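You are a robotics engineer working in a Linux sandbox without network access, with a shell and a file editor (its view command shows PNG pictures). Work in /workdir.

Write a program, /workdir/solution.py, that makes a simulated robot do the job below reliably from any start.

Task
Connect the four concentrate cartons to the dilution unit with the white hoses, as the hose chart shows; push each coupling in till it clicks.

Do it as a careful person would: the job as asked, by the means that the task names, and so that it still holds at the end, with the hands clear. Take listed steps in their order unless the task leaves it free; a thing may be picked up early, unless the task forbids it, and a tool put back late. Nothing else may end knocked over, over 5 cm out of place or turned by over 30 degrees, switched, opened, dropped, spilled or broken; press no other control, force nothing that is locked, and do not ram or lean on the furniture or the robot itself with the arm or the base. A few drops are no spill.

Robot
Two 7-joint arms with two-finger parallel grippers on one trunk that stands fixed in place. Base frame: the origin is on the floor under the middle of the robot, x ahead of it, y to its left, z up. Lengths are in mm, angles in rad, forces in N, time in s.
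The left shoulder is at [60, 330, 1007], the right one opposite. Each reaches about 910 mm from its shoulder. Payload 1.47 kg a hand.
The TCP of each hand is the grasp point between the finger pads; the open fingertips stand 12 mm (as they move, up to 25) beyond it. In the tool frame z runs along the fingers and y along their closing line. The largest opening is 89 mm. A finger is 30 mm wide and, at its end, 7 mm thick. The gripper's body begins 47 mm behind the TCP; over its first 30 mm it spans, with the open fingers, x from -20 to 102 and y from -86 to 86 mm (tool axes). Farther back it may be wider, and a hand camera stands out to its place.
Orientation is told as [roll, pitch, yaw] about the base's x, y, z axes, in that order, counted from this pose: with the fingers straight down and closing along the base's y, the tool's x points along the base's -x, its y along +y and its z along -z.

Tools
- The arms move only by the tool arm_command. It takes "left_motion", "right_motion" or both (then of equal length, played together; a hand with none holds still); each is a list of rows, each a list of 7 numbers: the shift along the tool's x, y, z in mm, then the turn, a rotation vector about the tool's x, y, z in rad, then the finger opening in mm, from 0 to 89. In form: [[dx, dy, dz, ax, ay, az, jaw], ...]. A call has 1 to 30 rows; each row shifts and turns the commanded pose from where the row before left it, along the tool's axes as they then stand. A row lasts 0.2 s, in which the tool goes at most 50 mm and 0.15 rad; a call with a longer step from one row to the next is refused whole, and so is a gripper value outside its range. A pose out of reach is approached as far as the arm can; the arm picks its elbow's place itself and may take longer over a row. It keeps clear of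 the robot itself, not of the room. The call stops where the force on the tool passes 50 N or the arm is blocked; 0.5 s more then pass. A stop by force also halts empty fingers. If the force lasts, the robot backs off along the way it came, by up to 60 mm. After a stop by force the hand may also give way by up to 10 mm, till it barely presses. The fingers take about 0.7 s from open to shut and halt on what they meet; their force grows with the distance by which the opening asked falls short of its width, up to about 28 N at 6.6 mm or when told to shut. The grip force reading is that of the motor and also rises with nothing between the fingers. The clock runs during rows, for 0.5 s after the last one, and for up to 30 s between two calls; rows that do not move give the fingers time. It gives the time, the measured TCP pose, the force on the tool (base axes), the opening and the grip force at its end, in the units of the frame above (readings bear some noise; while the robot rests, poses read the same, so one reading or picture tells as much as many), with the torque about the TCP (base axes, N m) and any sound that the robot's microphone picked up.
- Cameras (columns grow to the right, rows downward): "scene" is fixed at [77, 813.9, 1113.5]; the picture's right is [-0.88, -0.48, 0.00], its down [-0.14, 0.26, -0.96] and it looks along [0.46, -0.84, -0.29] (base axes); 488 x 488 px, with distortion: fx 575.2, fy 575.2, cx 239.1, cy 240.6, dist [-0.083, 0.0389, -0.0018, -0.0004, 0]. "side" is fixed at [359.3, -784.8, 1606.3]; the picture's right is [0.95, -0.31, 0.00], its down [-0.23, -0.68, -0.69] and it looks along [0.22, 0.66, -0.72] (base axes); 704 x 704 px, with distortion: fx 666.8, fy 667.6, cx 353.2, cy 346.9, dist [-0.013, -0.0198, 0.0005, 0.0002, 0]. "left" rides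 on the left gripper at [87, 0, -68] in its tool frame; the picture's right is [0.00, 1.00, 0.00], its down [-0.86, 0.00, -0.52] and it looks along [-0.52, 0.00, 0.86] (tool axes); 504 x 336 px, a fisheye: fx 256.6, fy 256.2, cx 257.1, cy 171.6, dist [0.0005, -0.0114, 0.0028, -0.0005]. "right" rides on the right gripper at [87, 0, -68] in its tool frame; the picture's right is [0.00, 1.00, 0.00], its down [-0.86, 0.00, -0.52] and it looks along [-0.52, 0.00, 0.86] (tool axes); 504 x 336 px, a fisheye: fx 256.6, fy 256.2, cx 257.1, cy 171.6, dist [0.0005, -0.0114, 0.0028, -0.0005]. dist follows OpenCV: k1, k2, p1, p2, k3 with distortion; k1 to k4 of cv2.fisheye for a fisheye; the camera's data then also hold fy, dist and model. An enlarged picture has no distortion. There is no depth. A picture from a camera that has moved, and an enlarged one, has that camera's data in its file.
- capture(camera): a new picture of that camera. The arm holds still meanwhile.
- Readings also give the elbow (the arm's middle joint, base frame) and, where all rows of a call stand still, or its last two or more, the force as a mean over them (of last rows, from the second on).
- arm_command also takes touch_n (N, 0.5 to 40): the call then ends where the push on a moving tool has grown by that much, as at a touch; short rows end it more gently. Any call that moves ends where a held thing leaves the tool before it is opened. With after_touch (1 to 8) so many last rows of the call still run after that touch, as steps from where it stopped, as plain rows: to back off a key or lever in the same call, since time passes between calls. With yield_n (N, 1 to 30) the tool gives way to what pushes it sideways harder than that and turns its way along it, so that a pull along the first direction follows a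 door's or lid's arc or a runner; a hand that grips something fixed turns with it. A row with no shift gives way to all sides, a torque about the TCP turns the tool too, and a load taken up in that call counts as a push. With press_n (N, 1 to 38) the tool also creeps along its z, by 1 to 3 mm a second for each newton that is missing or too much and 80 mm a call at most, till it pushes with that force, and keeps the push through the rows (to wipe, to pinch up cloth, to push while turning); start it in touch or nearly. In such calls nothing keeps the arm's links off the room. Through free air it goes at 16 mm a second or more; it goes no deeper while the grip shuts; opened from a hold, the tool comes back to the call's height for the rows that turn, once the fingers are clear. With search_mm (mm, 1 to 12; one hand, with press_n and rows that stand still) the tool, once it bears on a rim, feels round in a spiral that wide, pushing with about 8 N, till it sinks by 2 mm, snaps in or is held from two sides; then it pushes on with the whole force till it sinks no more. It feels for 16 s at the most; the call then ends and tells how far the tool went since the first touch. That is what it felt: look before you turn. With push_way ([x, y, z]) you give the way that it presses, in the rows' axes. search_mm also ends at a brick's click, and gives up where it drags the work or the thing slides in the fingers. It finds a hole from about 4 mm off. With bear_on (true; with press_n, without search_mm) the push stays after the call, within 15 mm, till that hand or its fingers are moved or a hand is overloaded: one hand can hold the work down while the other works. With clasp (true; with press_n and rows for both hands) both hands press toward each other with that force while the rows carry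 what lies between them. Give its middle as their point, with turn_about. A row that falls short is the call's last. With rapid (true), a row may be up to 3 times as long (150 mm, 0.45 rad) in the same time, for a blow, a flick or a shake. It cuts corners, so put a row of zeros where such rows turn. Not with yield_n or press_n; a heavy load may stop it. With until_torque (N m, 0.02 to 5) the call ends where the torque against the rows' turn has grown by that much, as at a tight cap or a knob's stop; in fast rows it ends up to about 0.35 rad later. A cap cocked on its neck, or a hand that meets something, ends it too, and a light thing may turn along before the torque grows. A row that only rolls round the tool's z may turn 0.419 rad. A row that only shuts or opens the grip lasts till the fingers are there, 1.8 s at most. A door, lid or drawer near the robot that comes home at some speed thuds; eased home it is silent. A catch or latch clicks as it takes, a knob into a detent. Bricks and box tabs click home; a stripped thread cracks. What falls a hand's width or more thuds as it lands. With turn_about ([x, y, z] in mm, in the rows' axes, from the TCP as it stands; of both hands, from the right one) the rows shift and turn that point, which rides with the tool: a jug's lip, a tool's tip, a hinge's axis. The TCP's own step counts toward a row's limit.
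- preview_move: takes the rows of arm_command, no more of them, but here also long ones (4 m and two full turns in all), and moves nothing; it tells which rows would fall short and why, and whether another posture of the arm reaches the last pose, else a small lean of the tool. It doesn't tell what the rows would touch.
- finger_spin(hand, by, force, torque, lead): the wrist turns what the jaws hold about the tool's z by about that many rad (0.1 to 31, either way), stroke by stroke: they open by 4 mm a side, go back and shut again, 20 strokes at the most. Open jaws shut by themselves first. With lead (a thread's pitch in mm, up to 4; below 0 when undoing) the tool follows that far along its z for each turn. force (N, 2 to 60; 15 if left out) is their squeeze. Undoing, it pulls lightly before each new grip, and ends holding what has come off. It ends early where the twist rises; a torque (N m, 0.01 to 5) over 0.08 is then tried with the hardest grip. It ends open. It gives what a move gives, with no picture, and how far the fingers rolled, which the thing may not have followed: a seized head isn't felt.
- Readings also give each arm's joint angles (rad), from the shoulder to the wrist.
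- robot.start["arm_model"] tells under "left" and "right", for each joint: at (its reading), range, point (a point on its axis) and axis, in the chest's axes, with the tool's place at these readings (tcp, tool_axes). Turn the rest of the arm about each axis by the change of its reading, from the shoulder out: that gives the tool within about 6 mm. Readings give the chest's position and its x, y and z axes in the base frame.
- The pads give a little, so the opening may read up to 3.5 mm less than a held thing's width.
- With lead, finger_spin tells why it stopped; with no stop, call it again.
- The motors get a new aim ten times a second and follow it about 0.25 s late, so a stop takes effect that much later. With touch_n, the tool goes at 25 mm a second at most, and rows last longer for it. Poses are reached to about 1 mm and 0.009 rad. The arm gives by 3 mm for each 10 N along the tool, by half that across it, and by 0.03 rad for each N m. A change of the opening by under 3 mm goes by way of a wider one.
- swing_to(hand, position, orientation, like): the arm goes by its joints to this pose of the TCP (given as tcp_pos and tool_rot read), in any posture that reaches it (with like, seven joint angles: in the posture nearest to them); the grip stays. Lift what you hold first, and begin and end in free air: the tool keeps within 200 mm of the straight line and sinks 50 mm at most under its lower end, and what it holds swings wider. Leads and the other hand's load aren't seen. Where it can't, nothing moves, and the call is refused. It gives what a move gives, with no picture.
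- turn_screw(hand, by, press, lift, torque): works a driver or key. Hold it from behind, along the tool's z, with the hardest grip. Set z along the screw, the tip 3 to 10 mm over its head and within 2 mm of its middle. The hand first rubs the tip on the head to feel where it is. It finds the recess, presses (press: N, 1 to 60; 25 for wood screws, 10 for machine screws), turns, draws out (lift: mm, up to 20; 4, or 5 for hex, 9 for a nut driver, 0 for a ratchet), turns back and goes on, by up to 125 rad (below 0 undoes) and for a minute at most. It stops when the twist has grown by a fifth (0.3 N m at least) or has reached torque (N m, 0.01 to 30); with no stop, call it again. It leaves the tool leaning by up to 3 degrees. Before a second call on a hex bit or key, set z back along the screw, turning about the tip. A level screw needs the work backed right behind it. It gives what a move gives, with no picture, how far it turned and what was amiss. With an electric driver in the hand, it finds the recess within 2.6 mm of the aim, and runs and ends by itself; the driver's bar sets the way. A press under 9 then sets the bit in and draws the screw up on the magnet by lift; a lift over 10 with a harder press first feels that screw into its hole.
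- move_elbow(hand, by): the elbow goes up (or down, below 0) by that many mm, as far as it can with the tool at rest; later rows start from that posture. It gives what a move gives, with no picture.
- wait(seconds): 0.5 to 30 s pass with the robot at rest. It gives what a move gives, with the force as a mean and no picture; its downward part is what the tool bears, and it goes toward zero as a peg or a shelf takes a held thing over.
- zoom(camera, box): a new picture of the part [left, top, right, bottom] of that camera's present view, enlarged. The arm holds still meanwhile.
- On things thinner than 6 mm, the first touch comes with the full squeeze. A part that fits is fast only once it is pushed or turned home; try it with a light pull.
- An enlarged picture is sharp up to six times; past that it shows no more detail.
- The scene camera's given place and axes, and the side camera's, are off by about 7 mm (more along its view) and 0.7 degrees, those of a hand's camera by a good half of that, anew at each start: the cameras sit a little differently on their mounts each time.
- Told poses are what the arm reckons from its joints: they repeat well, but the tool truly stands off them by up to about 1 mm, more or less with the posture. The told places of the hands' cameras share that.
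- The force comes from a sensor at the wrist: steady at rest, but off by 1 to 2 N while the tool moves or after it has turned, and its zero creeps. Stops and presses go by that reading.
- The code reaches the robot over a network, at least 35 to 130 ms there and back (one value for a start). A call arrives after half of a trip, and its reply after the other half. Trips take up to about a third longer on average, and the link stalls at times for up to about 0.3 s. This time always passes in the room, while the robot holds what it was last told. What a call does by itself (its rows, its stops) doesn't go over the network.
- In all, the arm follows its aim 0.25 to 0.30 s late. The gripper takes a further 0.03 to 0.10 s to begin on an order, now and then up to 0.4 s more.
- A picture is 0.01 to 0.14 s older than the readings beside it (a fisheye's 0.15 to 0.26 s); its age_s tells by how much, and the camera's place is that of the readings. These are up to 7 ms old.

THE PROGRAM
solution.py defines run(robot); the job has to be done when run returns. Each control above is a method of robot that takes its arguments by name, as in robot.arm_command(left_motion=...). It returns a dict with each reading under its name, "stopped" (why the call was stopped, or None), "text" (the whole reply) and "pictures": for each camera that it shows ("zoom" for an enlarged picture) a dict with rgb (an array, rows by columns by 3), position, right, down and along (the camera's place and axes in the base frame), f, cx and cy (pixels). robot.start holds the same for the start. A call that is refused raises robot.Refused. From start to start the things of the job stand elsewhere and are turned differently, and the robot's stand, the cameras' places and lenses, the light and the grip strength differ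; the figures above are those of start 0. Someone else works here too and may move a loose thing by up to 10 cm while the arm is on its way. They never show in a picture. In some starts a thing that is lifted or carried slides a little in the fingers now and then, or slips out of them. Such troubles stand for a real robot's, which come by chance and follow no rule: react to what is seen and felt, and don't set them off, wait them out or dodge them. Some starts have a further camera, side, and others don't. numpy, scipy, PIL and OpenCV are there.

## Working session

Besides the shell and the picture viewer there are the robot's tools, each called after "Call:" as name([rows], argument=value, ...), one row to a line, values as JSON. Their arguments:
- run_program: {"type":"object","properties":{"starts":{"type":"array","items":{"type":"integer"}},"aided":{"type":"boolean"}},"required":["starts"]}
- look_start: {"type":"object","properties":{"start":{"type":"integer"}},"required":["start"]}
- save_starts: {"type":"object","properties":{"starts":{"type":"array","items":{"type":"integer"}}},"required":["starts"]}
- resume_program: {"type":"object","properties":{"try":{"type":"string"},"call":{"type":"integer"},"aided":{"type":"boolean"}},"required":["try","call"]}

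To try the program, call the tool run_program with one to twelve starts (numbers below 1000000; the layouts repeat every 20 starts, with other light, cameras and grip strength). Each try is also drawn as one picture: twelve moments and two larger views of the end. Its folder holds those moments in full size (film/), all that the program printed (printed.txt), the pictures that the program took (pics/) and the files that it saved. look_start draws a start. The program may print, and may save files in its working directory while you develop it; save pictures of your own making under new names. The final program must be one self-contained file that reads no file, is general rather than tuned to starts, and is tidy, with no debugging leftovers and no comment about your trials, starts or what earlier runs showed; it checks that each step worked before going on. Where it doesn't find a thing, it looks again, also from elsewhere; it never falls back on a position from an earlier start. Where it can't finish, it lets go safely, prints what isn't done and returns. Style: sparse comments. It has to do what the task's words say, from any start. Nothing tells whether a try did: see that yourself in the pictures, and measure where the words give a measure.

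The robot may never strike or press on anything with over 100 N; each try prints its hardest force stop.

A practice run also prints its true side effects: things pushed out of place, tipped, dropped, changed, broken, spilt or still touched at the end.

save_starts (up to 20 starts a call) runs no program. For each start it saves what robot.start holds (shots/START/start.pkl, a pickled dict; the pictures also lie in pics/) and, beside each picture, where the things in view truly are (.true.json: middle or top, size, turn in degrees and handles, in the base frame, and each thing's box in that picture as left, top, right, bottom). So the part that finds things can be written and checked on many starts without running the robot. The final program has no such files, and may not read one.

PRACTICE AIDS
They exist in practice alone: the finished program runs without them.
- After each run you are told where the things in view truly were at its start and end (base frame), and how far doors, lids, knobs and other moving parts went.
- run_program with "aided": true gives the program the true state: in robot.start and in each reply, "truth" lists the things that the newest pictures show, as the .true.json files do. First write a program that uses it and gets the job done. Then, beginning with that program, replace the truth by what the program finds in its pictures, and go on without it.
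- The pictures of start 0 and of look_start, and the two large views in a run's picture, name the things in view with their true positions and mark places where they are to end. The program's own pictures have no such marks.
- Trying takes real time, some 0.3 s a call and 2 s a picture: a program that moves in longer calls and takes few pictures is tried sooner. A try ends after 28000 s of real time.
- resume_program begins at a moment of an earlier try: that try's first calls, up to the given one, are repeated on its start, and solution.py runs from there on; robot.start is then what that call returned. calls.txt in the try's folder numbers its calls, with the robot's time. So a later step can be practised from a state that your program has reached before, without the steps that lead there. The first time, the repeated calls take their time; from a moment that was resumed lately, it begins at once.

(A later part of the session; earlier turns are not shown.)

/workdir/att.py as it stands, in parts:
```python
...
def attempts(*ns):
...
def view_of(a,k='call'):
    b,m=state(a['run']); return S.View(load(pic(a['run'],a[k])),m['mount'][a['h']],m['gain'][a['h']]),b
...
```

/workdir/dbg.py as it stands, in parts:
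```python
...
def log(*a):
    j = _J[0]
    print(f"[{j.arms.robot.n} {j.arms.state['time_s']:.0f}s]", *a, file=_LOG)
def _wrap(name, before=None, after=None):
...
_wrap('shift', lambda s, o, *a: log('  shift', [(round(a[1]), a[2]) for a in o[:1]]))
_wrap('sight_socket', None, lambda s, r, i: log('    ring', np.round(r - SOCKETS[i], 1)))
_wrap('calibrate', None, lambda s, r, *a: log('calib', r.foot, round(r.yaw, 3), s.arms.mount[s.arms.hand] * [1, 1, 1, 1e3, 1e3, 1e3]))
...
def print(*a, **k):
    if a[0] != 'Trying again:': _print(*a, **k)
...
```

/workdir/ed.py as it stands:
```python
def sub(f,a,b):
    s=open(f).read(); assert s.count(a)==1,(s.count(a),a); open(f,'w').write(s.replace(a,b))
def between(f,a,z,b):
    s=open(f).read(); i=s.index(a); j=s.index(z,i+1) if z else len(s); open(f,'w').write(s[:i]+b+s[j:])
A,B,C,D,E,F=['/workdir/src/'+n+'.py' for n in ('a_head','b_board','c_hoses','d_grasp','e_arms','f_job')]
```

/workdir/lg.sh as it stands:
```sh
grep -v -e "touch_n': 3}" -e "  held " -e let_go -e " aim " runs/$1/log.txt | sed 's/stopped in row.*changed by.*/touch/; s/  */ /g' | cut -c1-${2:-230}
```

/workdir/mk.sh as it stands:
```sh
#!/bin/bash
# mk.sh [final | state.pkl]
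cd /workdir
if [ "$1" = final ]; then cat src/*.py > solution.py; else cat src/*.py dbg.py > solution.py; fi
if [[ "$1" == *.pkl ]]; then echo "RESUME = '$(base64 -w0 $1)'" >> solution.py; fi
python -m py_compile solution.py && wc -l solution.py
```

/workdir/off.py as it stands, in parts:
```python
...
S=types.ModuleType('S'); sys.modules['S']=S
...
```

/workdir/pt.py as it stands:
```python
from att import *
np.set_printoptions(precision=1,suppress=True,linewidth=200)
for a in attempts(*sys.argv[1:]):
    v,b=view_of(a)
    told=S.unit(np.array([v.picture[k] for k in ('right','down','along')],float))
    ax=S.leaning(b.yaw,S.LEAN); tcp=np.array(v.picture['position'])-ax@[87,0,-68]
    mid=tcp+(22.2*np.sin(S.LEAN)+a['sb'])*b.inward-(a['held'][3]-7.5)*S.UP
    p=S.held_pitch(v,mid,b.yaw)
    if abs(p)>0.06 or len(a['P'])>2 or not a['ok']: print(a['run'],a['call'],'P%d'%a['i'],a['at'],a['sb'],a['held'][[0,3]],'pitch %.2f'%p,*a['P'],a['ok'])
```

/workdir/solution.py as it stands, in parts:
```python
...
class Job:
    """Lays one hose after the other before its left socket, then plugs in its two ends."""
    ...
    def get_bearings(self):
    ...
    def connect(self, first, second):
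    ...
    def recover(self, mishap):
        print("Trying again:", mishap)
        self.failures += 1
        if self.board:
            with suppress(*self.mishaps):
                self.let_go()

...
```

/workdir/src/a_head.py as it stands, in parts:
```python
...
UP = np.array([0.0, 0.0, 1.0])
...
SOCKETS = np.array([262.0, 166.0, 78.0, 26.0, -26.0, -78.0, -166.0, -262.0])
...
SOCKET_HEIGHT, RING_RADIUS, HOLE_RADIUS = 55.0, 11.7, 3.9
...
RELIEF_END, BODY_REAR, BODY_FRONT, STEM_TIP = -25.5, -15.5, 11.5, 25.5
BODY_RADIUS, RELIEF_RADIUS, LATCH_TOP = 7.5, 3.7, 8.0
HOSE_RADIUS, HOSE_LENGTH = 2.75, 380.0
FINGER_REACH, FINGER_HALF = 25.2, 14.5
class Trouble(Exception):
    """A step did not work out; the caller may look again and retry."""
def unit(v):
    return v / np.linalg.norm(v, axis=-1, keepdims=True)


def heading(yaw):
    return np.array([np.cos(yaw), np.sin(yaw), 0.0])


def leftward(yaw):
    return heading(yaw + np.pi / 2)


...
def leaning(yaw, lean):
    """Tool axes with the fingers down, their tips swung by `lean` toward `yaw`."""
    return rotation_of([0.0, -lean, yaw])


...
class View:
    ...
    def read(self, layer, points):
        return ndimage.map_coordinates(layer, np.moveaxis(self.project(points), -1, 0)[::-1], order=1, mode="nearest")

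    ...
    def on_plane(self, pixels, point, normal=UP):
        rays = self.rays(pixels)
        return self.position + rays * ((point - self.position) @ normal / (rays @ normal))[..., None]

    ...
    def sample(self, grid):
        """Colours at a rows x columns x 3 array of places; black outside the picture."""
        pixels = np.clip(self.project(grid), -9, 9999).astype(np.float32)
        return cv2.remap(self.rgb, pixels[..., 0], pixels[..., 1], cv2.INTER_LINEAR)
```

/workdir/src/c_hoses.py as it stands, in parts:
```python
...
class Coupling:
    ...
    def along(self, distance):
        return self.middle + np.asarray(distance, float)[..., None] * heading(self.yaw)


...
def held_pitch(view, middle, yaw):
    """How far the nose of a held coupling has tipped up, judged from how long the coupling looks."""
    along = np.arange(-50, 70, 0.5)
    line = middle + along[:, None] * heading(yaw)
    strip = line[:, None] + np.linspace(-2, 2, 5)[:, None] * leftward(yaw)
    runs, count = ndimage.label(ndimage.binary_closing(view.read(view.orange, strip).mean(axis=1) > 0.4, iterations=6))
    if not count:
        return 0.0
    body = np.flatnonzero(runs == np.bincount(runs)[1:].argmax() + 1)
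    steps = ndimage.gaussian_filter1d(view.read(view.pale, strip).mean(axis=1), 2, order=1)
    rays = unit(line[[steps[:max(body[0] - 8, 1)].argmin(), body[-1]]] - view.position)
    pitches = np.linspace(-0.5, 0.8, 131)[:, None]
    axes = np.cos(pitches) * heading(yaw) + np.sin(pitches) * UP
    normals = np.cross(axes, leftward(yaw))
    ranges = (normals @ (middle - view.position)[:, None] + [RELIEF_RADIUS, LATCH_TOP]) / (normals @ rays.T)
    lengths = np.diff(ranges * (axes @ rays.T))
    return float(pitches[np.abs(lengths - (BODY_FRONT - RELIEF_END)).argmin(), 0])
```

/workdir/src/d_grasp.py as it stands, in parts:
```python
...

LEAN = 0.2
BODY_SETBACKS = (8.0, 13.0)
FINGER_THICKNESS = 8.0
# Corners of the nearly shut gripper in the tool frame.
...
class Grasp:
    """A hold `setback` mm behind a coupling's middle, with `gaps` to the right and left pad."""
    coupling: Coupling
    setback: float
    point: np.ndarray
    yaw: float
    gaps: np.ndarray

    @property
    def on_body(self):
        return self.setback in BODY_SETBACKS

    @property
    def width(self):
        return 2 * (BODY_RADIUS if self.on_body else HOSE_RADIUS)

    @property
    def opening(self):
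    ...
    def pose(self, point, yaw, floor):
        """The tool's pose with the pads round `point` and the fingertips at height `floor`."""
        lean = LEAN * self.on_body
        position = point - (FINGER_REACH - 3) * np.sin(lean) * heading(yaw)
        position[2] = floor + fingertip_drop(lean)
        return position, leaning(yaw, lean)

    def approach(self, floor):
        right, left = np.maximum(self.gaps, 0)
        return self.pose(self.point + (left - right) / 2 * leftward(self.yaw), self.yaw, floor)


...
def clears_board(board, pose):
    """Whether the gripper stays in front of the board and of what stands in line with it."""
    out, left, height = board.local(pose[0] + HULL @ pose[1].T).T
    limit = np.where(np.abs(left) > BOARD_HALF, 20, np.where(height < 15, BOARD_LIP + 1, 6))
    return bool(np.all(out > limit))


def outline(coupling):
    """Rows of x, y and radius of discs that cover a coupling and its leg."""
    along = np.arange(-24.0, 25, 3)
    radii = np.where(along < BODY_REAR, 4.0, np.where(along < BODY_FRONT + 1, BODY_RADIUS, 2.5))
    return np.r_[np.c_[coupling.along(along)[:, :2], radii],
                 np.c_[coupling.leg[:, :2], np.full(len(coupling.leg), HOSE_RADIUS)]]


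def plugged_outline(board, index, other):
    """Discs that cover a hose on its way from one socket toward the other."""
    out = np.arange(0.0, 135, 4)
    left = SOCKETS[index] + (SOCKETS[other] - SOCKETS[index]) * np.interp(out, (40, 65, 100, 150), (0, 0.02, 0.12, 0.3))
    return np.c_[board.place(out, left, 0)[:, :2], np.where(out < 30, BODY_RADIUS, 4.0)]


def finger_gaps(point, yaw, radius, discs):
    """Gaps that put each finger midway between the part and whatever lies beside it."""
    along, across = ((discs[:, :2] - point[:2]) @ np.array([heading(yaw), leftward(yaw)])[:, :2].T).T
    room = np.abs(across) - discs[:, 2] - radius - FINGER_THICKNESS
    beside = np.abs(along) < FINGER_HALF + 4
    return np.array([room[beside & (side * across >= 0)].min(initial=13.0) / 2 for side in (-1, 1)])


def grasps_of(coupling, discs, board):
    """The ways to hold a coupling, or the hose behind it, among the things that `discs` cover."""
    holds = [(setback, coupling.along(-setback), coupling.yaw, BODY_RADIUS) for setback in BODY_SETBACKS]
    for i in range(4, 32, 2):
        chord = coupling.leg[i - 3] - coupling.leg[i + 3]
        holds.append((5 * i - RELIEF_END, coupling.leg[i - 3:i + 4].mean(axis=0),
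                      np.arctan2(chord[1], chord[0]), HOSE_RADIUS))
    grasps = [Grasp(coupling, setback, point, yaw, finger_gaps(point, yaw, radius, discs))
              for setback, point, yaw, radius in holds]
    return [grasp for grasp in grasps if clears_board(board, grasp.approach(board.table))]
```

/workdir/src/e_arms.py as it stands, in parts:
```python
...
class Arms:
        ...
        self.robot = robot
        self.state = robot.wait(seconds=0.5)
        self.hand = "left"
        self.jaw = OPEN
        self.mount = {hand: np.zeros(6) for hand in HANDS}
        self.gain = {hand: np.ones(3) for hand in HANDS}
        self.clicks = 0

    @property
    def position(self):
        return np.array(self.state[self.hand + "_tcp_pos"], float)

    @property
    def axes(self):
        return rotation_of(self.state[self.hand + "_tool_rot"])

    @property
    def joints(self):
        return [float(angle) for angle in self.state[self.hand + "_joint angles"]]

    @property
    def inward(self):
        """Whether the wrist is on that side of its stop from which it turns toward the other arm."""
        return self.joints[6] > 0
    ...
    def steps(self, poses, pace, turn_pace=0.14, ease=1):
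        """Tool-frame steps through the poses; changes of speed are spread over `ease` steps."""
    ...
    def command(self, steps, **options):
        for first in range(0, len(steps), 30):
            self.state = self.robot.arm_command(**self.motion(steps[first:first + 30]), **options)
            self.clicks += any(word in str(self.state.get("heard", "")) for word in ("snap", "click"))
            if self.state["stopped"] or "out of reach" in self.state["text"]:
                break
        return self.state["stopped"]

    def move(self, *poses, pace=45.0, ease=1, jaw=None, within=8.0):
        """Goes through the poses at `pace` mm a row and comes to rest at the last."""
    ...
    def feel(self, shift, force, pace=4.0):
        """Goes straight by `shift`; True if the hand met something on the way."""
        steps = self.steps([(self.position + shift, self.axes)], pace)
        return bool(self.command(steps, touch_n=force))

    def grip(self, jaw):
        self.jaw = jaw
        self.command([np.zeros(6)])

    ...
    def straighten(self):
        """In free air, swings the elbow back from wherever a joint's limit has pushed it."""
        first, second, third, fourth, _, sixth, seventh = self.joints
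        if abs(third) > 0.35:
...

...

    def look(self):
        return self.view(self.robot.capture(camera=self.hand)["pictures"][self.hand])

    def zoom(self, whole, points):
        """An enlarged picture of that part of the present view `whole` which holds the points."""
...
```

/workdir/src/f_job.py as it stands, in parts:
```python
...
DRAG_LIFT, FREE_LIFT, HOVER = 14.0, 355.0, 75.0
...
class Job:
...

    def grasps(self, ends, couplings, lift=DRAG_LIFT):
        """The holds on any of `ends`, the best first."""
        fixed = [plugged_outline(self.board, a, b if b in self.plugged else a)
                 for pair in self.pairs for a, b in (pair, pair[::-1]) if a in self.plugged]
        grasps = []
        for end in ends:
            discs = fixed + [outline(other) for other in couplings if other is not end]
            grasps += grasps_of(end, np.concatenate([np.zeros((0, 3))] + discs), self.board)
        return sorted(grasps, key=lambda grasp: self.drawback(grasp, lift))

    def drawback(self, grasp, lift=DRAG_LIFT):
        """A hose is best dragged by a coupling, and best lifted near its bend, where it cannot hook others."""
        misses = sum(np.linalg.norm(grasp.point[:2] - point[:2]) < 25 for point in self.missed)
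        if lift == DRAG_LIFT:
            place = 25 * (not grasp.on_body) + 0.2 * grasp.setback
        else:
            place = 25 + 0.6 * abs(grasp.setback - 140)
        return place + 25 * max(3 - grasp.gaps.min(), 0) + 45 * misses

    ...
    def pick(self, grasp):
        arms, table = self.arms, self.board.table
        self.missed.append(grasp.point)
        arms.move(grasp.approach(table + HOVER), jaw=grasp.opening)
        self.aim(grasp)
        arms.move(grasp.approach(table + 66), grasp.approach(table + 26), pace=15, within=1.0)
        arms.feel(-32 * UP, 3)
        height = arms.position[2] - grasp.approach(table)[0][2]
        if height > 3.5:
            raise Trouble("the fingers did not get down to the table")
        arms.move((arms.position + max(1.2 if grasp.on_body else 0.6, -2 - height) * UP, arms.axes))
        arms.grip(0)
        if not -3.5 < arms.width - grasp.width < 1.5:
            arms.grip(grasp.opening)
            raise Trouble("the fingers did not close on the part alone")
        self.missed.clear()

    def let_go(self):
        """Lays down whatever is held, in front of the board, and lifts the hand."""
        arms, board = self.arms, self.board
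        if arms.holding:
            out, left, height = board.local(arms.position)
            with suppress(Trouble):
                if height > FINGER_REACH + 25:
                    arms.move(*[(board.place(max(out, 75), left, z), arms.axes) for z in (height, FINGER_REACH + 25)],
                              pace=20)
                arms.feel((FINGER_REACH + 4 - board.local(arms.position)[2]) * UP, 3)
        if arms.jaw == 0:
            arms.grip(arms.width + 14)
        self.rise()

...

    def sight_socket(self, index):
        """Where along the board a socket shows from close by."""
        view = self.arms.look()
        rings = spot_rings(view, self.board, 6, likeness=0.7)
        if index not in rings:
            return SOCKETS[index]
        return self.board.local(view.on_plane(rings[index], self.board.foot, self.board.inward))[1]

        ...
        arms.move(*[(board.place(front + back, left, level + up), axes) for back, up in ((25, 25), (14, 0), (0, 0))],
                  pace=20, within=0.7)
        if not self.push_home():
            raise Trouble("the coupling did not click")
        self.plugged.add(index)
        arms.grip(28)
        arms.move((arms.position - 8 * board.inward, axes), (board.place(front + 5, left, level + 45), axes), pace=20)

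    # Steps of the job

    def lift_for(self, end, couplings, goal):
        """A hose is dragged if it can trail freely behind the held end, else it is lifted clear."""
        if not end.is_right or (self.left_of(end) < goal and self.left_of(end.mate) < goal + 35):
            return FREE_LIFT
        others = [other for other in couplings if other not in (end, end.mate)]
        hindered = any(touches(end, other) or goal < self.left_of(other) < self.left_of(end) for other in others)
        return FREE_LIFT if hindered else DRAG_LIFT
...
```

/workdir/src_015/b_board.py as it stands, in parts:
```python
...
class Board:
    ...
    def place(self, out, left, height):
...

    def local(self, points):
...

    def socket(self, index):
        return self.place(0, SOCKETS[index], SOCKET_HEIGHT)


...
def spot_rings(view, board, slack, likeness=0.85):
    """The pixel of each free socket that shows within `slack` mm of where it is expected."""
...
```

```bash
cd /workdir && cp -r src src_017 && cat > e1.py <<'E'
from ed import *
sub(E,'''    def look(self):
        return self.view(''','''    def look(self):
        """A picture taken once the arm has settled, for pictures are older than their poses."""
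        self.state = self.robot.wait(seconds=0.8)
        return self.view(''')
sub(E,'''    def grip(self, jaw):''','''    def press(self, way, force, **options):
        self.command([np.zeros(6)] * 6, press_n=force, push_way=(way @ self.axes).tolist(), **options)

    def grip(self, jaw):''')
sub(C,'''    rays = unit(line[[steps[:max(body[0] - 8, 1)].argmin(), body[-1]]] - view.position)
''','''    joint = np.where(np.abs(along - along[body[0]] + 12) < 8, steps, 0).argmin()
    rays = unit(line[[joint, body[-1]]] - view.position)
''')
# sidestep
sub(D,'''    """A hold `setback` mm behind a coupling's middle, with `gaps` to the right and left pad."""''',
'''    """A hold `setback` mm behind a coupling's middle, with `gaps` to the right and left pad.

    Under a plugged hose, the fingers come down off by `sidestep` and then brush that hose aside.
    """''')
sub(D,'''    gaps: np.ndarray

''','''    gaps: np.ndarray
    sidestep: np.ndarray = None

''')
sub(D,'''    def approach(self, floor):
        right, left = np.maximum(self.gaps, 0)
        return self.pose(self.point + (left - right) / 2 * leftward(self.yaw), self.yaw, floor)
''','''    @property
    def between_pads(self):
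        right, left = np.maximum(self.gaps, 0)
        return self.point + (left - right) / 2 * leftward(self.yaw)

    def approach(self, floor, aside=True):
        return self.pose(self.between_pads + aside * self.sidestep, self.yaw, floor)
''')
between(D,'def grasps_of',None,'''def sidestep_for(grasp, overhead, board):
    """The least shift along the board that takes the open fingers out from under the discs."""
    for size in sorted(range(-32, 33, 2), key=abs):
        shift = size * leftward(board.yaw)
        if finger_gaps(grasp.between_pads + shift, grasp.yaw, grasp.opening / 2, overhead).min() > 1:
            return shift
    return None


def grasps_of(coupling, discs, overhead, board):
    """The ways to hold a coupling, or the hose behind it, among the things that the discs cover."""
    holds = [(setback, coupling.along(-setback), coupling.yaw, BODY_RADIUS) for setback in BODY_SETBACKS]
    for i in range(4, 32, 2):
        chord = coupling.leg[i - 3] - coupling.leg[i + 3]
        holds.append((5 * i - RELIEF_END, coupling.leg[i - 3:i + 4].mean(axis=0),
                      np.arctan2(chord[1], chord[0]), HOSE_RADIUS))
    grasps = [Grasp(coupling, setback, point, yaw, finger_gaps(point, yaw, radius, discs))
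              for setback, point, yaw, radius in holds]
    for grasp in grasps:
        grasp.sidestep = sidestep_for(grasp, overhead, board)
    return [grasp for grasp in grasps if grasp.sidestep is not None and clears_board(board, grasp.approach(board.table))]


''')
between(F,'    def grasps(self','    def drawback','''    def grasps(self, ends, couplings, lift=DRAG_LIFT):
        """The holds on any of `ends`, the best first."""
        fixed = np.concatenate([np.zeros((0, 3))] + [plugged_outline(self.board, a, b if b in self.plugged else a)
                                                     for pair in self.pairs for a, b in (pair, pair[::-1])
                                                     if a in self.plugged])
        raised = np.abs(self.board.local(fixed)[:, 0] - 70) < 32
        grasps = []
        for end in ends:
            discs = [fixed[~raised]] + [outline(other) for other in couplings if other is not end]
            grasps += grasps_of(end, np.concatenate(discs), fixed[raised], self.board)
        return sorted(grasps, key=lambda grasp: self.drawback(grasp, lift))

''')
sub(F,'''        return place + 25 * max(3 - grasp.gaps.min(), 0) + 45 * misses''',
'''        return place + 25 * max(3 - grasp.gaps.min(), 0) + 0.4 * np.linalg.norm(grasp.sidestep) + 45 * misses''')
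between(F,'        arms.move(grasp.approach(table + 66)','    def let_go','''        arms.move(grasp.approach(table + 66), grasp.approach(table + 22), grasp.approach(table + 22, aside=False),
                  pace=15, within=1.0)
        arms.feel(-25 * UP, 3, pace=2.5)
        height = arms.position[2] - grasp.approach(table)[0][2]
        if height > 3.5:
            raise Trouble("the fingers did not get down to the table")
        arms.move((arms.position + max(1.2 if grasp.on_body else 0.6, -2 - height) * UP, arms.axes))
        arms.grip(0)
        if not -3.5 < arms.width - grasp.width < 1.5:
            arms.grip(grasp.opening)
            raise Trouble("the fingers did not close on the part alone")
        self.missed.clear()

''')
between(F,'    def sight_socket','    # Steps of the job','''    def socket_in(self, view, index):
        """Where along the board a socket shows from close by."""
        rings = spot_rings(view, self.board, 6, likeness=0.7)
        if index not in rings:
            return SOCKETS[index]
        return self.board.local(view.on_plane(rings[index], self.board.foot, self.board.inward))[1]

    def push_home(self, touching):
        """Pushes the held coupling in, searching if it stops at `touching`, the face; True at a click."""
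        arms, inward = self.arms, self.board.inward
        clicks = arms.clicks
        arms.feel(touching - arms.position + 18 * inward, 5, pace=2.5)
        entered = (arms.position - touching) @ inward > 5
        for options in [{}] * int(entered) + [{"search_mm": 7}, {"search_mm": 11}]:
            if arms.clicks == clicks and arms.holding:
                arms.press(inward, 26, **options)
        return arms.clicks > clicks

    def insert(self, index, middle):
        """Plugs in the coupling whose middle is held at `middle` in the tool's frame."""
        arms, board = self.arms, self.board
        view = arms.look()
        hole = board.place(0, self.socket_in(view, index), SOCKET_HEIGHT)
        pitch = held_pitch(view, arms.position + arms.axes @ middle, board.yaw)
        if abs(pitch) > 0.6:
            arms.move((arms.position - 15 * board.inward, leaning(board.yaw, LEAN - np.clip(pitch, -0.3, 0.3))))
            raise Trouble("the coupling has tipped in the fingers")
        pitch *= abs(pitch) > 0.05
        undone = np.clip(pitch, -0.3, 0.1)
        axes = leaning(board.yaw, LEAN - undone)
        touching = hole - axes @ middle - STEM_TIP * (np.cos(pitch - undone) * board.inward + np.sin(pitch - undone) * UP)
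        arms.move(*[(touching - back * board.inward + up * UP, axes) for back, up in ((33, 25), (22, 0), (7, 0))],
                  pace=20, within=0.7)
        if self.push_home(touching):
            return
        if arms.holding and arms.feel(-18 * board.inward, 4, pace=2):
            # It sticks askew in the hole; a fresh grip lets it straighten.
            axes = leaning(board.yaw, LEAN)
            touching = hole - axes @ middle - STEM_TIP * board.inward
            arms.grip(26)
            arms.move((touching + 9 * board.inward, axes), pace=10, within=0.7)
            arms.grip(0)
            if arms.holding and self.push_home(touching):
                return
        raise Trouble("the coupling did not click")

    def plug(self, grasp, index):
        """Picks a coupling up, carries it over the plugged ones and pushes it into its socket."""
        arms, board = self.arms, self.board
        self.pick(grasp)
        out, left, height = board.local(arms.position + 1.3 * grasp.sidestep)
        axes, high = leaning(board.yaw, LEAN), height - BODY_RADIUS + SOCKET_HEIGHT + 25
        middle = ((grasp.setback + PAD_REACH * np.sin(LEAN)) * board.inward + (BODY_RADIUS - height) * UP) @ axes
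        front, aside = grasp.setback + 68, SOCKETS[index] + np.copysign(80, left + 40 - SOCKETS[index])
        arms.move((board.place(out, left, height + 3), arms.axes), (board.place(max(out, front), left, high), arms.axes),
                  (board.place(front, aside, high), axes), pace=22)
        self.insert(index, middle)
        self.plugged.add(index)
        arms.grip(28)
        arms.move((arms.position - 8 * board.inward, arms.axes),
                  (board.place(front - 25, SOCKETS[index], high + 20), axes), pace=20)

''')
sub(D,'LEAN = 0.2\n','LEAN = 0.2\nPAD_REACH = FINGER_REACH - 3\n')
sub(D,'(FINGER_REACH - 3) * np.sin(lean)','PAD_REACH * np.sin(lean)')
sub('/workdir/dbg.py',"_wrap('sight_socket', None, lambda s, r, i: log('    ring', np.round(r - SOCKETS[i], 1)))",
"""_wrap('socket_in', None, lambda s, r, v, i: log('    ring', np.round(r - SOCKETS[i], 1)))
_wrap('push_home', lambda s, t: log('    touching', s.board.local(t)))
_hp = held_pitch
def held_pitch(*a):
    p = _hp(*a); log('    pitch %.2f' % p); return p""")
E
python e1.py && python pt.py 15 17 | awk '$0 ~ /pitch (0\.[1-9]|-0\.[1-9])/' | cut -c1-100; grep -n "STEP" runs/017_start22/log.txt | sed -n 8,18p; grep -n "STEP" runs/017_start21/log.txt | sed -n 12,15p
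```

```text
015_start12 308 P4 [ 49.  96. -29.] 13.0 [14.7 29. ] pitch 0.16 [20.6  0.  -2.6] [17.4 -0.4 -1.7] Tr
015_start17 454 P6 [ 48.  99. -21.] 13.0 [14.7 28.1] pitch 0.11 [19.1  0.3 -2.8] [14.4  0.  -0.9] Tr
015_start5 169 P7 [  50. -183.  -30.] 8.0 [15.3 29. ] pitch 0.10 [26.6  0.5 -0.6] [10.8 -3.8 -0.3] T
015_start5 349 P4 [ 52. 125.   2.] 8.0 [15.  28.7] pitch 0.17 [26.6  0.1 -3.5] [ 9.9 -4.8  0.8] True
015_start7 381 P0 [159. 403.  54.] 8.0 [14.8 28.2] pitch 0.10 [17.8  1.4 -0.8] True
017_start21 200 P6 [ 49.   3. -29.] 8.0 [14.8 28.6] pitch 0.12 [26.5  0.3 -1.4] [11.3 -3.1 -0.5] Tru
017_start21 259 P1 [125. 267.  38.] 8.0 [14.8 28.4] pitch 0.10 [21.  -0.9 -0.1] True
017_start21 276 P4 [ 43. 111. -12.] 8.0 [14.8 28.4] pitch 0.11 [29.1  0.6 -1.3] [20.5 -1.7 -3.8] [18
017_start22 147 P2 [126. 182.  38.] 8.0 [14.8 28.4] pitch 0.10 [15.8  0.8 -0.9] True
017_start22 224 P4 [ 51. 108. -10.] 8.0 [14.8 28.4] pitch 0.50 [16.2  0.1 -9.2] [14.7 -3.1  3. ] [13
017_start22 249 P4 [ 43. -25.   4.] 8.0 [14.8 28.4] pitch 0.46 [26.3  0.  -3.7] [16.7  5.  -8.7] [  
017_start22 273 P4 [ 56. -21.   0.] 8.0 [15.1 28.6] pitch 0.32 [25.9 -0.6 -5.2] [ 12.6  -7.3 -15.2] 
017_start22 300 P4 [ 57. -31.  -1.] 8.0 [15.1 28.4] pitch 0.33 [25.9 -0.4 -1.1] [20.   6.2 -0.6] [ 8
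017_start22 324 P4 [ 59. -21.   2.] 8.0 [15.1 28.3] pitch 0.29 [18.6 -1.1 -6.1] [16.1 -1.4 -3.1] [14
017_start24 192 P6 [ 41.  13. -17.] 13.0 [14.7 28.1] pitch 0.19 [25.1 -1.2 -5.2] [ 9.9 -1.5  0.5] Tr
017_start26 113 P7 [  44. -238.   11.] 8.0 [15.6 28.5] pitch 0.15 [15.1 -2.6 -2.5] [12.1 -3.5 -1.5] 
017_start28 104 P7 [  48. -153.  -39.] 8.0 [14.9 28.2] pitch -0.22 [19.9  0.7 -1.7] [17.6  2.7 -1.2]
017_start28 303 P4 [ 49.  97. -26.] 13.0 [14.9 28.6] pitch 0.10 [16.1  0.2 -1.5] True
017_start29 514 P3 [ 46. 191. -29.] 8.0 [14.8 28.7] pitch 0.10 [29.   0.3 -1. ] [15.  -1.3 -0.8] Tru
017_start31 211 P6 [ 46.   3. -34.] 13.0 [14.8 28.7] pitch 0.10 [17.  -0.4 -1.2] True
017_start33 112 P7 [  53. -129.   -7.] 8.0 [14.7 28.3] pitch -0.31 [27.8 -1.2 -1.1] [13.9  1.6  0.4]
017_start33 245 P6 [ 42. 142.  25.] 13.0 [14.7 28.7] pitch -0.15 [19.1  1.3 -3.2] [16.6 -0.4  0.7] [
67:[170 271s] STEP (1,) [2, 5, 6, 7]
76:[188 303s] STEP (1,) [2, 5, 6, 7]
85:[208 335s] STEP (1, 4) [1, 2, 5, 6, 7]
100:[236 403s] STEP (1, 4) [1, 2, 5, 6, 7]
115:[259 458s] STEP (1, 4) [1, 2, 5, 6, 7]
130:[285 517s] STEP (1, 4) [1, 2, 5, 6, 7]
145:[310 583s] STEP (1, 4) [1, 2, 5, 6, 7]
157:[333 643s] STEP (0,) [1, 2, 4, 5, 6, 7]
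166:[351 670s] STEP (0,) [1, 2, 4, 5, 6, 7]
176:[372 707s] STEP (0, 3) [0, 1, 2, 4, 5, 6, 7]
106:[244 409s] STEP (1,) [2, 5, 6, 7]
115:[263 433s] STEP (1, 4) [1, 2, 5, 6, 7]
127:[284 481s] STEP (0,) [1, 2, 4, 5, 6, 7]
136:[302 511s] STEP (0,) [1, 2, 4, 5, 6, 7]
```

```bash
cd /workdir && cat > pt2.py <<'E'
from att import *
ims=[];sel={('015_start5',245),('015_start5',330),('017_start21',276),('017_start22',224),('017_start22',249),('017_start22',273),('017_start24',192),('017_start28',104),('017_start33',112),('017_start33',245),('017_start33',211),('017_start26',86),('017_start26',113),('017_start29',514)}
for a in attempts(15,17):
    if (a['run'],a['call']) not in sel: continue
    v,b=view_of(a)
    ax=S.leaning(b.yaw,S.LEAN); tcp=np.array(v.picture['position'])-ax@[87,0,-68]
    mid=tcp+(22.2*np.sin(S.LEAN)+a['sb'])*b.inward-(a['held'][3]-7.5)*S.UP
    al,ac=np.meshgrid(np.arange(70,-50,-.25),np.arange(16,-16,-.25),indexing='ij')
    im=v.sample(mid+al[...,None]*b.inward+ac[...,None]*S.leftward(b.yaw)); im=(255*(im.clip(0,255)/255)**.7).astype(np.uint8)[:,:,::-1].copy()
    for t in range(-40,70,10): cv2.putText(im,str(t),(0,(70-t)*4+4),0,.35,(0,255,0))
    cv2.putText(im,f"{a['run'][9:]}:{a['call']} {a['sb']:.0f}",(1,12),0,.42,(0,255,255)); ims.append(im)
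cv2.imwrite('v/m.png',np.hstack(ims))
E
python pt2.py
```

```text
(no output)
```

View /workdir/v/m.png

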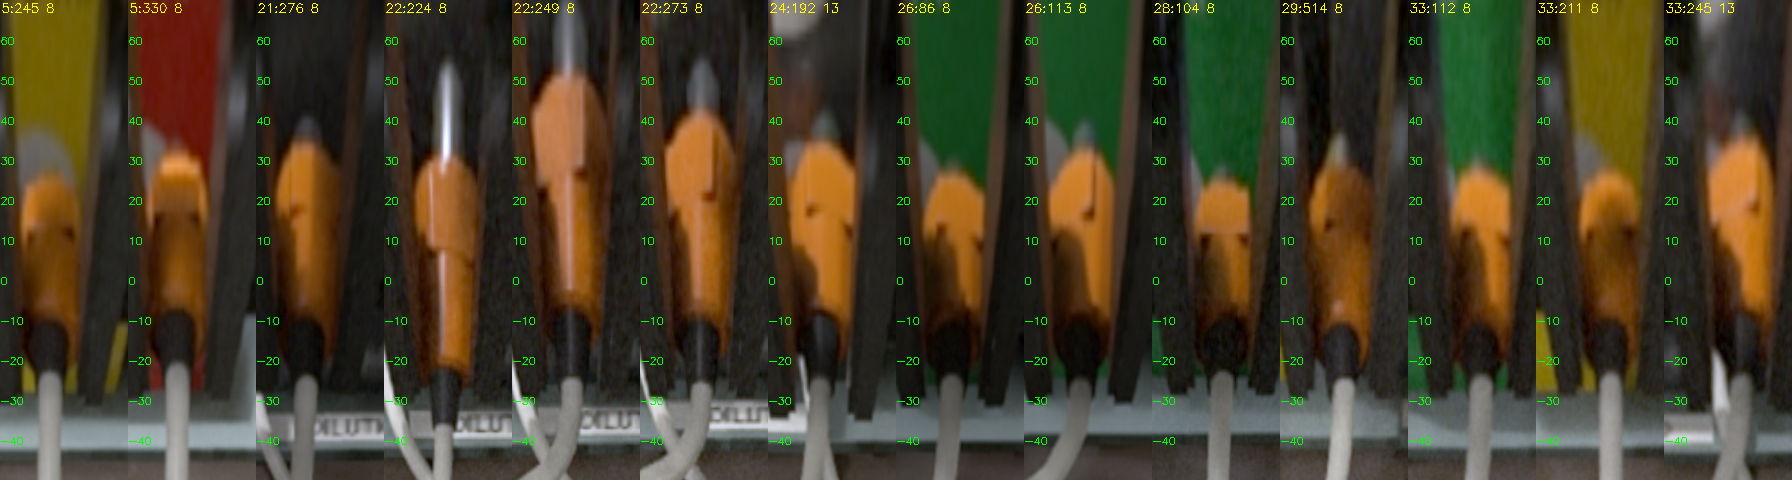

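```bash
cd /workdir && cat > e1.py <<'E'
from ed import *
between(C,'def held_pitch',None,'''def held_pitch(view, middle, yaw):
    """How far the nose of a held coupling has tipped up, judged from how long the coupling looks."""
    along = np.arange(-50, 70, 0.5)
    line = middle + along[:, None] * heading(yaw)
    strip = line[:, None] + np.linspace(-2, 2, 5)[:, None] * leftward(yaw)
    runs, count = ndimage.label((view.read(view.orange, strip).mean(axis=1) > 0.4) & (along > 5))
    if not count:
        return 0.0
    front = np.flatnonzero(runs == np.bincount(runs)[1:].argmax() + 1)[-1]
    red = np.log(view.sample(strip)[..., 0].mean(axis=1) + 10)
    darkening = sum(size * ndimage.gaussian_filter1d(red, size, order=1) for size in (2, 6))
    rays = unit(line[[np.argmin(darkening * (np.abs(along + 28) < 12)), front]] - view.position)
    pitches = np.linspace(-0.5, 0.8, 131)[:, None]
    axes = np.cos(pitches) * heading(yaw) + np.sin(pitches) * UP
    normals = np.cross(axes, leftward(yaw))
    ranges = (normals @ (middle - view.position)[:, None] + [RELIEF_RADIUS, LATCH_TOP]) / (normals @ rays.T)
    lengths = np.diff(ranges * (axes @ rays.T))
    return float(pitches[np.abs(lengths - (BODY_FRONT - RELIEF_END)).argmin(), 0])


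''')
E
python e1.py && sed -i 's/if abs(p)>0.06 or len(a\[.P.\])>2 or not a\[.ok.\]: //' pt.py && python pt.py 15 17 > /tmp/pt.txt; awk '$0 ~ /pitch (0\.[1-9]|-0\.[1-9]|-0\.0[4-9])/' /tmp/pt.txt | cut -c1-100; grep -o "pitch [-0-9.]*" /tmp/pt.txt | cut -d' ' -f2 | sort -n | uniq -c | tr -s ' \n' ' '
```

```text
015_start12 308 P4 [ 49.  96. -29.] 13.0 [14.7 29. ] pitch 0.16 [20.6  0.  -2.6] [17.4 -0.4 -1.7] Tr
015_start17 454 P6 [ 48.  99. -21.] 13.0 [14.7 28.1] pitch 0.11 [19.1  0.3 -2.8] [14.4  0.  -0.9] Tr
015_start5 144 P5 [90. -7. 19.] 8.0 [15.  29.1] pitch 0.24 [27.7  0.1 -1.8] [12.4 -3.4  0.6] True
015_start5 169 P7 [  50. -183.  -30.] 8.0 [15.3 29. ] pitch 0.10 [26.6  0.5 -0.6] [10.8 -3.8 -0.3] T
015_start5 330 P1 [147. 311.  51.] 8.0 [15. 29.] pitch 0.49 [29.   0.8 -3.2] [13.5 -2.7  0.3] True
015_start5 349 P4 [ 52. 125.   2.] 8.0 [15.  28.7] pitch 0.17 [26.6  0.1 -3.5] [ 9.9 -4.8  0.8] True
015_start7 381 P0 [159. 403.  54.] 8.0 [14.8 28.2] pitch 0.10 [17.8  1.4 -0.8] True
017_start21 200 P6 [ 49.   3. -29.] 8.0 [14.8 28.6] pitch 0.12 [26.5  0.3 -1.4] [11.3 -3.1 -0.5] Tru
017_start21 259 P1 [125. 267.  38.] 8.0 [14.8 28.4] pitch 0.11 [21.  -0.9 -0.1] True
017_start21 276 P4 [ 43. 111. -12.] 8.0 [14.8 28.4] pitch 0.34 [29.1  0.6 -1.3] [20.5 -1.7 -3.8] [18
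017_start22 147 P2 [126. 182.  38.] 8.0 [14.8 28.4] pitch 0.10 [15.8  0.8 -0.9] True
017_start22 224 P4 [ 51. 108. -10.] 8.0 [14.8 28.4] pitch 0.50 [16.2  0.1 -9.2] [14.7 -3.1  3. ] [13
017_start22 249 P4 [ 43. -25.   4.] 8.0 [14.8 28.4] pitch 0.46 [26.3  0.  -3.7] [16.7  5.  -8.7] [  
017_start22 273 P4 [ 56. -21.   0.] 8.0 [15.1 28.6] pitch 0.32 [25.9 -0.6 -5.2] [ 12.6  -7.3 -15.2] 
017_start22 300 P4 [ 57. -31.  -1.] 8.0 [15.1 28.4] pitch 0.33 [25.9 -0.4 -1.1] [20.   6.2 -0.6] [ 8
017_start22 324 P4 [ 59. -21.   2.] 8.0 [15.1 28.3] pitch 0.29 [18.6 -1.1 -6.1] [16.1 -1.4 -3.1] [14
017_start24 192 P6 [ 41.  13. -17.] 13.0 [14.7 28.1] pitch 0.19 [25.1 -1.2 -5.2] [ 9.9 -1.5  0.5] Tr
017_start26 113 P7 [  44. -238.   11.] 8.0 [15.6 28.5] pitch 0.15 [15.1 -2.6 -2.5] [12.1 -3.5 -1.5] 
017_start28 303 P4 [ 49.  97. -26.] 13.0 [14.9 28.6] pitch 0.10 [16.1  0.2 -1.5] True
017_start29 514 P3 [ 46. 191. -29.] 8.0 [14.8 28.7] pitch 0.10 [29.   0.3 -1. ] [15.  -1.3 -0.8] Tru
017_start31 211 P6 [ 46.   3. -34.] 13.0 [14.8 28.7] pitch 0.10 [17.  -0.4 -1.2] True
017_start33 88 P5 [ 94. -61.  12.] 8.0 [14.7 28.5] pitch 0.11 [14.9  0.7 -1.2] True
 5 -0.02 7 -0.01 10 0.00 21 0.01 20 0.02 11 0.03 5 0.04 1 0.05 3 0.06 1 0.07 3 0.08 3 0.09 6 0.10 3 0.11 1 0.12 1 0.15 1 0.16 1 0.17 1 0.19 1 0.24 1 0.29 1 0.32 1 0.33 1 0.34 1 0.46 1 0.49 1 0.50 
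```

```bash
cd /workdir && cat > pt3.py <<'E'
from att import *
np.set_printoptions(precision=1,suppress=True,linewidth=220)
sel={('015_start5',144),('015_start5',330),('017_start21',276),('017_start29',514)}
for a in attempts(15,17):
    if (a['run'],a['call']) not in sel: continue
    v,b=view_of(a)
    ax=S.leaning(b.yaw,S.LEAN); tcp=np.array(v.picture['position'])-ax@[87,0,-68]
    mid=tcp+(22.2*np.sin(S.LEAN)+a['sb'])*b.inward-(a['held'][3]-7.5)*S.UP
    al=np.r_[np.arange(-40,-15,4),np.arange(16,60,3)]; P=(mid+al[:,None]*b.inward)[None]
    print(a['run'],a['call']); print(np.vstack([al,v.sample(P)[0].T,100*v.read(v.orange,P)]).astype(int))
E
python pt3.py
```

```text
015_start5 144
[[-40 -36 -32 -28 -24 -20 -16  16  19  22  25  28  31  34  37  40  43  46  49  52  55  58]
 [169 140  62  30   9   9  15 223 229 235 178  42  15  15  17  17  16  16  17  18  18  20]
 [181 140  64  30   6   3   9 117 115 122  99  21  13  16  17  17  17  17  17  19  19  19]
 [184 141  57  25   2   1   6  39  21  27  39   3  12  16  18  19  17  18  19  20  20  20]
 [  0   0   0   0   0   0   0 100 100 100  84   6   0   0   0   0   0   0   0   0   0   0]]
015_start5 330
[[-40 -36 -32 -28 -24 -20 -16  16  19  22  25  28  31  34  37  40  43  46  49  52  55  58]
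 [128  94  40  27  32  15  14  50  91 110 137 189 100  67  70  70  70  71  72  72  71  71]
 [145 105  40  18   9   5   7  19  44  53  63 102  30   8   8   7   7   7   7   8   7   7]
 [149 107  38  11   4   1   3   0  12   9   4  38   1   0   4   1   1   1   2   3   2   2]
 [  0   0   0  16  27  22   5  28  53  80 100 100  92   0   0   0   0   0   0   0   0   0]]
017_start21 276
[[-40 -36 -32 -28 -24 -20 -16  16  19  22  25  28  31  34  37  40  43  46  49  52  55  58]
 [126  85  22  10   3   3   4  74  76  77  79  81  75  34  16   6   8   9   9  11  12  12]
 [132  85  27  12   4   1   2  32  35  35  36  38  39  20  14   6   7   7   8  10  11  12]
 [137  85  23   8   3   1   2   1   4   4   3   5  14  11  14   5   8   7   7   9   9  10]
 [  0   0   0   0   0   0   0  58  55  57  57  57  35   0   0   0   0   0   0   0   0   0]]
017_start29 514
[[-40 -36 -32 -28 -24 -20 -16  16  19  22  25  28  31  34  37  40  43  46  49  52  55  58]
 [157 157 139 129  35  22  21  66  70  78  86  85  65  56  26  17  15  15  17  17  19  20]
 [153 156 137 128  33  21  19  32  32  34  42  49  55  54  23  14  11  13  15  16  17  19]
 [149 151 131 123  26  20  21   8   5   3  11  27  44  47  17  13  11  10  13  16  17  18]
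 [  0   0   0   0   0   0   0  64  68  81  86  61   2   0   0   0   0   0   0   0   0   0]]
```

```bash
cd /workdir && cat > e1.py <<'E'
from ed import *
sub(C,'''    line = middle + along[:, None] * heading(yaw)
    strip = line[:, None] + np.linspace(-2, 2, 5)[:, None] * leftward(yaw)
    runs, count = ndimage.label((view.read(view.orange, strip).mean(axis=1) > 0.4) & (along > 5))
''','''    grid = middle + along[:, None, None] * heading(yaw) + np.arange(-14, 15)[:, None] * leftward(yaw)
    column = 7 + np.convolve(np.sum(view.read(view.orange, grid) > 0.4, axis=0), np.ones(15), "valid").argmax()
    line, strip = grid[:, column], grid[:, column - 1:column + 2]
    runs, count = ndimage.label((view.read(view.orange, strip).mean(axis=1) > 0.4) & (along > 5))
''')
E
python e1.py && python pt.py 15 17 > /tmp/pt.txt; awk '$0 ~ /pitch (0\.1[3-9]|0\.[2-9]|-0\.[1-9]|-0\.0[4-9])/' /tmp/pt.txt | cut -c1-100; grep -o "pitch [-0-9.]*" /tmp/pt.txt | cut -d' ' -f2 | sort -n | uniq -c | tr -s ' \n' ' '
cat >> dbg.py <<'E'
STOP_AFTER = None
_cn2 = Job.connect
def _cn3(s, a, b):
    _cn2(s, a, b)
    if STOP_AFTER == (a, b): raise Trouble('dev stop')
Job.connect = _cn3
E
./mk.sh runs/017_start22/state_259.pkl; echo "STOP_AFTER=(1,4)" >> solution.py
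```

```text
015_start12 308 P4 [ 49.  96. -29.] 13.0 [14.7 29. ] pitch 0.15 [20.6  0.  -2.6] [17.4 -0.4 -1.7] Tr
015_start17 324 P5 [87.  0. 12.] 8.0 [14.7 28.8] pitch 0.18 [17.5 -0.7 -1.4] True
015_start17 544 P4 [ 50. 106. -21.] 8.0 [14.7 28.6] pitch 0.16 [15.9 -1.  -1.2] True
017_start21 200 P6 [ 49.   3. -29.] 8.0 [14.8 28.6] pitch 0.13 [26.5  0.3 -1.4] [11.3 -3.1 -0.5] Tru
017_start21 276 P4 [ 43. 111. -12.] 8.0 [14.8 28.4] pitch 0.15 [29.1  0.6 -1.3] [20.5 -1.7 -3.8] [18
017_start22 224 P4 [ 51. 108. -10.] 8.0 [14.8 28.4] pitch 0.50 [16.2  0.1 -9.2] [14.7 -3.1  3. ] [13
017_start22 249 P4 [ 43. -25.   4.] 8.0 [14.8 28.4] pitch 0.47 [26.3  0.  -3.7] [16.7  5.  -8.7] [  
017_start22 273 P4 [ 56. -21.   0.] 8.0 [15.1 28.6] pitch 0.32 [25.9 -0.6 -5.2] [ 12.6  -7.3 -15.2] 
017_start22 300 P4 [ 57. -31.  -1.] 8.0 [15.1 28.4] pitch 0.34 [25.9 -0.4 -1.1] [20.   6.2 -0.6] [ 8
017_start22 324 P4 [ 59. -21.   2.] 8.0 [15.1 28.3] pitch 0.30 [18.6 -1.1 -6.1] [16.1 -1.4 -3.1] [14
017_start24 192 P6 [ 41.  13. -17.] 13.0 [14.7 28.1] pitch 0.19 [25.1 -1.2 -5.2] [ 9.9 -1.5  0.5] Tr
017_start26 113 P7 [  44. -238.   11.] 8.0 [15.6 28.5] pitch 0.14 [15.1 -2.6 -2.5] [12.1 -3.5 -1.5] 
017_start33 245 P6 [ 42. 142.  25.] 13.0 [14.7 28.7] pitch 0.16 [19.1  1.3 -3.2] [16.6 -0.4  0.7] [ 
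 3 -0.03 5 -0.02 6 -0.01 9 0.00 23 0.01 18 0.02 10 0.03 6 0.04 2 0.05 2 0.06 4 0.07 4 0.09 4 0.10 3 0.11 1 0.13 1 0.14 2 0.15 2 0.16 1 0.18 1 0.19 1 0.30 1 0.32 1 0.34 1 0.47 1 0.50 1294 solution.py
```

Call:
resume_program(try="017_start22", call=259)

```text
start 22: the program ran to its end; ended at 510 s after 25 calls; force stops 1, the hardest at 50 N; side effects: none; picture: runs/021_start22/film.png
truly, at the start (base frame, mm): white suction hose middle [386.0, 329.0, 734.0]; orange hose coupling middle [501.0, 368.0, 737.0], turned -80.0 degrees; orange hose coupling middle [508.0, 329.0, 737.0], turned -80.0 degrees; white suction hose middle [425.0, 269.0, 734.0]; orange hose coupling middle [544.0, 292.0, 737.0], turned -88.0 degrees; orange hose coupling middle [546.0, 253.0, 737.0], turned -88.0 degrees; white suction hose middle [353.0, 221.0, 735.0]; orange hose coupling middle [469.0, 229.0, 740.0], turned 102.0 degrees; orange hose coupling middle [470.0, 208.0, 738.0], turned 75.0 degrees; white suction hose middle [429.0, 118.0, 734.0]; orange hose coupling middle [549.0, 134.0, 737.0], turned -91.0 degrees; orange hose coupling middle [547.0, 95.0, 737.0], turned -90.0 degrees; yellow concentrate carton middle [644.0, -71.0, 813.0], turned -92.0 degrees; red concentrate carton middle [647.0, 25.0, 813.0], turned -92.0 degrees; blue spray button middle [620.0, 150.0, 837.0], slid to -0.0 (shut 0.0, open 5.0); blue spray head middle [620.0, 150.0, 805.0], turned 0.0 degrees
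truly, at the end (base frame, mm): white suction hose middle [386.0, 330.0, 734.0]; orange hose coupling middle [501.0, 368.0, 737.0], turned -80.0 degrees; orange hose coupling middle [508.0, 329.0, 737.0], turned -80.0 degrees; white suction hose middle [481.0, -157.0, 802.0]; orange hose coupling middle [589.0, -70.0, 786.0], turned -90.0 degrees; orange hose coupling middle [583.0, -261.0, 786.0], turned -92.0 degrees; white suction hose middle [481.0, -275.0, 772.0]; orange hose coupling middle [579.0, -400.0, 786.0], turned 86.0 degrees; orange hose coupling middle [586.0, -158.0, 786.0], turned 90.0 degrees; white suction hose middle [470.0, -402.0, 761.0]; orange hose coupling middle [581.0, -314.0, 786.0], turned -90.0 degrees; orange hose coupling middle [576.0, -496.0, 786.0], turned -93.0 degrees; blue concentrate carton middle [633.0, -499.0, 813.0], turned -92.0 degrees; green concentrate carton middle [636.0, -402.0, 813.0], turned -92.0 degrees; white spray button middle [612.0, -655.0, 839.0], slid to -0.0 (shut 0.0, open 5.0); white spray head middle [612.0, -655.0, 807.0], turned 70.0 degrees
truly, parts that move: blue spray button slides from 0 (shut) to 5 (open) mm: -0 at the start, -0 to -0 on the way, -0 at the end; white spray button slides from 0 (shut) to 5 (open) mm: -0 at the start, -0 to -0 on the way, -0 at the end; dip tube of the white head turns from -32 (shut) to 32 (open) degrees: -0.1 at the start, -0.1 to -0.1 on the way, -0.1 at the end
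Giving up: dev stop
Not connected: carton 1 and inlet B
plugged 6
```

```bash
cd /workdir && ./lg.sh 021_start22 170 | head -50
```

```text
[1 459s] STEP (1, 4) [1, 2, 5, 6, 7]
[7 464s] survey r 146 (57,-21,-0° 0.79 ?)
[8 464s] plug 4
[8 464s] pick r (57,-21,-0° 0.79 ?) 8.0 [6.5 6.5] 
[18 481s] ring 1.3
[18 481s] pitch 0.31
[20 484s] touching [ 35.2 -24.7 71.7]
[21 484s] cmd r {'touch_n': 5} [ 31. -25.2 71.4] F [1.1, 0.2, -1.0] w 15.1 touch
[22 487s] cmd r {'press_n': 26, 'search_mm': 7} [ 19.7 -24.7 76. ] F [-1.2, 0.4, -0.7] w 14.8 snap stopped in row 6 (right hand): it sank and bears again, or is held fro
[25 510s] END [1, 2, 4, 5, 6, 7]
```

```bash
cd /workdir && ./mk.sh runs/017_start22/state_236.pkl; cat >> solution.py <<'E'
STOP_AFTER=(1,4)
def _w(s):
    s.get_bearings(); s.arms.jaw=0; b=s.board
    try:
        s.insert(4,((8+PAD_REACH*np.sin(LEAN))*b.inward+(7.5-28.4)*UP)@leaning(b.yaw,LEAN)); s.arms.grip(28); return
    except Trouble as e: log('!!',e); s.recover(e)
    s.connect(1,4)
Job.work=_w
E
```

```text
1294 solution.py
```

Call:
resume_program(try="017_start22", call=223)

```text
start 22: the program ran to its end; ended at 440 s after 36 calls; force stops 1, the hardest at 50 N; side effects: none; picture: runs/022_start22/film.png
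truly, at the start (base frame, mm): white suction hose middle [386.0, 329.0, 734.0]; orange hose coupling middle [501.0, 368.0, 737.0], turned -80.0 degrees; orange hose coupling middle [508.0, 329.0, 737.0], turned -80.0 degrees; white suction hose middle [425.0, 269.0, 734.0]; orange hose coupling middle [544.0, 292.0, 737.0], turned -88.0 degrees; orange hose coupling middle [546.0, 253.0, 737.0], turned -88.0 degrees; white suction hose middle [353.0, 221.0, 735.0]; orange hose coupling middle [469.0, 229.0, 740.0], turned 102.0 degrees; orange hose coupling middle [470.0, 208.0, 738.0], turned 75.0 degrees; white suction hose middle [429.0, 118.0, 734.0]; orange hose coupling middle [549.0, 134.0, 737.0], turned -91.0 degrees; orange hose coupling middle [547.0, 95.0, 737.0], turned -90.0 degrees; yellow concentrate carton middle [644.0, -71.0, 813.0], turned -92.0 degrees; red concentrate carton middle [647.0, 25.0, 813.0], turned -92.0 degrees; blue spray button middle [620.0, 150.0, 837.0], slid to -0.0 (shut 0.0, open 5.0); blue spray head middle [620.0, 150.0, 805.0], turned 0.0 degrees
truly, at the end (base frame, mm): white suction hose middle [386.0, 330.0, 734.0]; orange hose coupling middle [501.0, 368.0, 737.0], turned -80.0 degrees; orange hose coupling middle [508.0, 329.0, 737.0], turned -80.0 degrees; white suction hose middle [475.0, -160.0, 782.0]; orange hose coupling middle [588.0, -70.0, 786.0], turned -90.0 degrees; orange hose coupling middle [582.0, -261.0, 786.0], turned -92.0 degrees; white suction hose middle [481.0, -275.0, 772.0]; orange hose coupling middle [578.0, -400.0, 786.0], turned 86.0 degrees; orange hose coupling middle [585.0, -158.0, 785.0], turned 90.0 degrees; white suction hose middle [469.0, -402.0, 761.0]; orange hose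 coupling middle [581.0, -313.0, 785.0], turned -90.0 degrees; orange hose coupling middle [575.0, -496.0, 786.0], turned -93.0 degrees; blue concentrate carton middle [633.0, -498.0, 813.0], turned -92.0 degrees; green concentrate carton middle [635.0, -402.0, 813.0], turned -92.0 degrees; white spray button middle [612.0, -655.0, 839.0], slid to -0.0 (shut 0.0, open 5.0); white spray head middle [612.0, -655.0, 807.0], turned 70.0 degrees
truly, parts that move: blue spray button slides from 0 (shut) to 5 (open) mm: -0 at the start, -0 to -0 on the way, -0 at the end; white spray button slides from 0 (shut) to 5 (open) mm: -0 at the start, -0 to -0 on the way, -0 at the end; dip tube of the white head turns from -32 (shut) to 32 (open) degrees: -0.1 at the start, -0.1 to -0.1 on the way, -0.1 at the end
Giving up: dev stop
Not connected: carton 1 and inlet B
plugged 6
```

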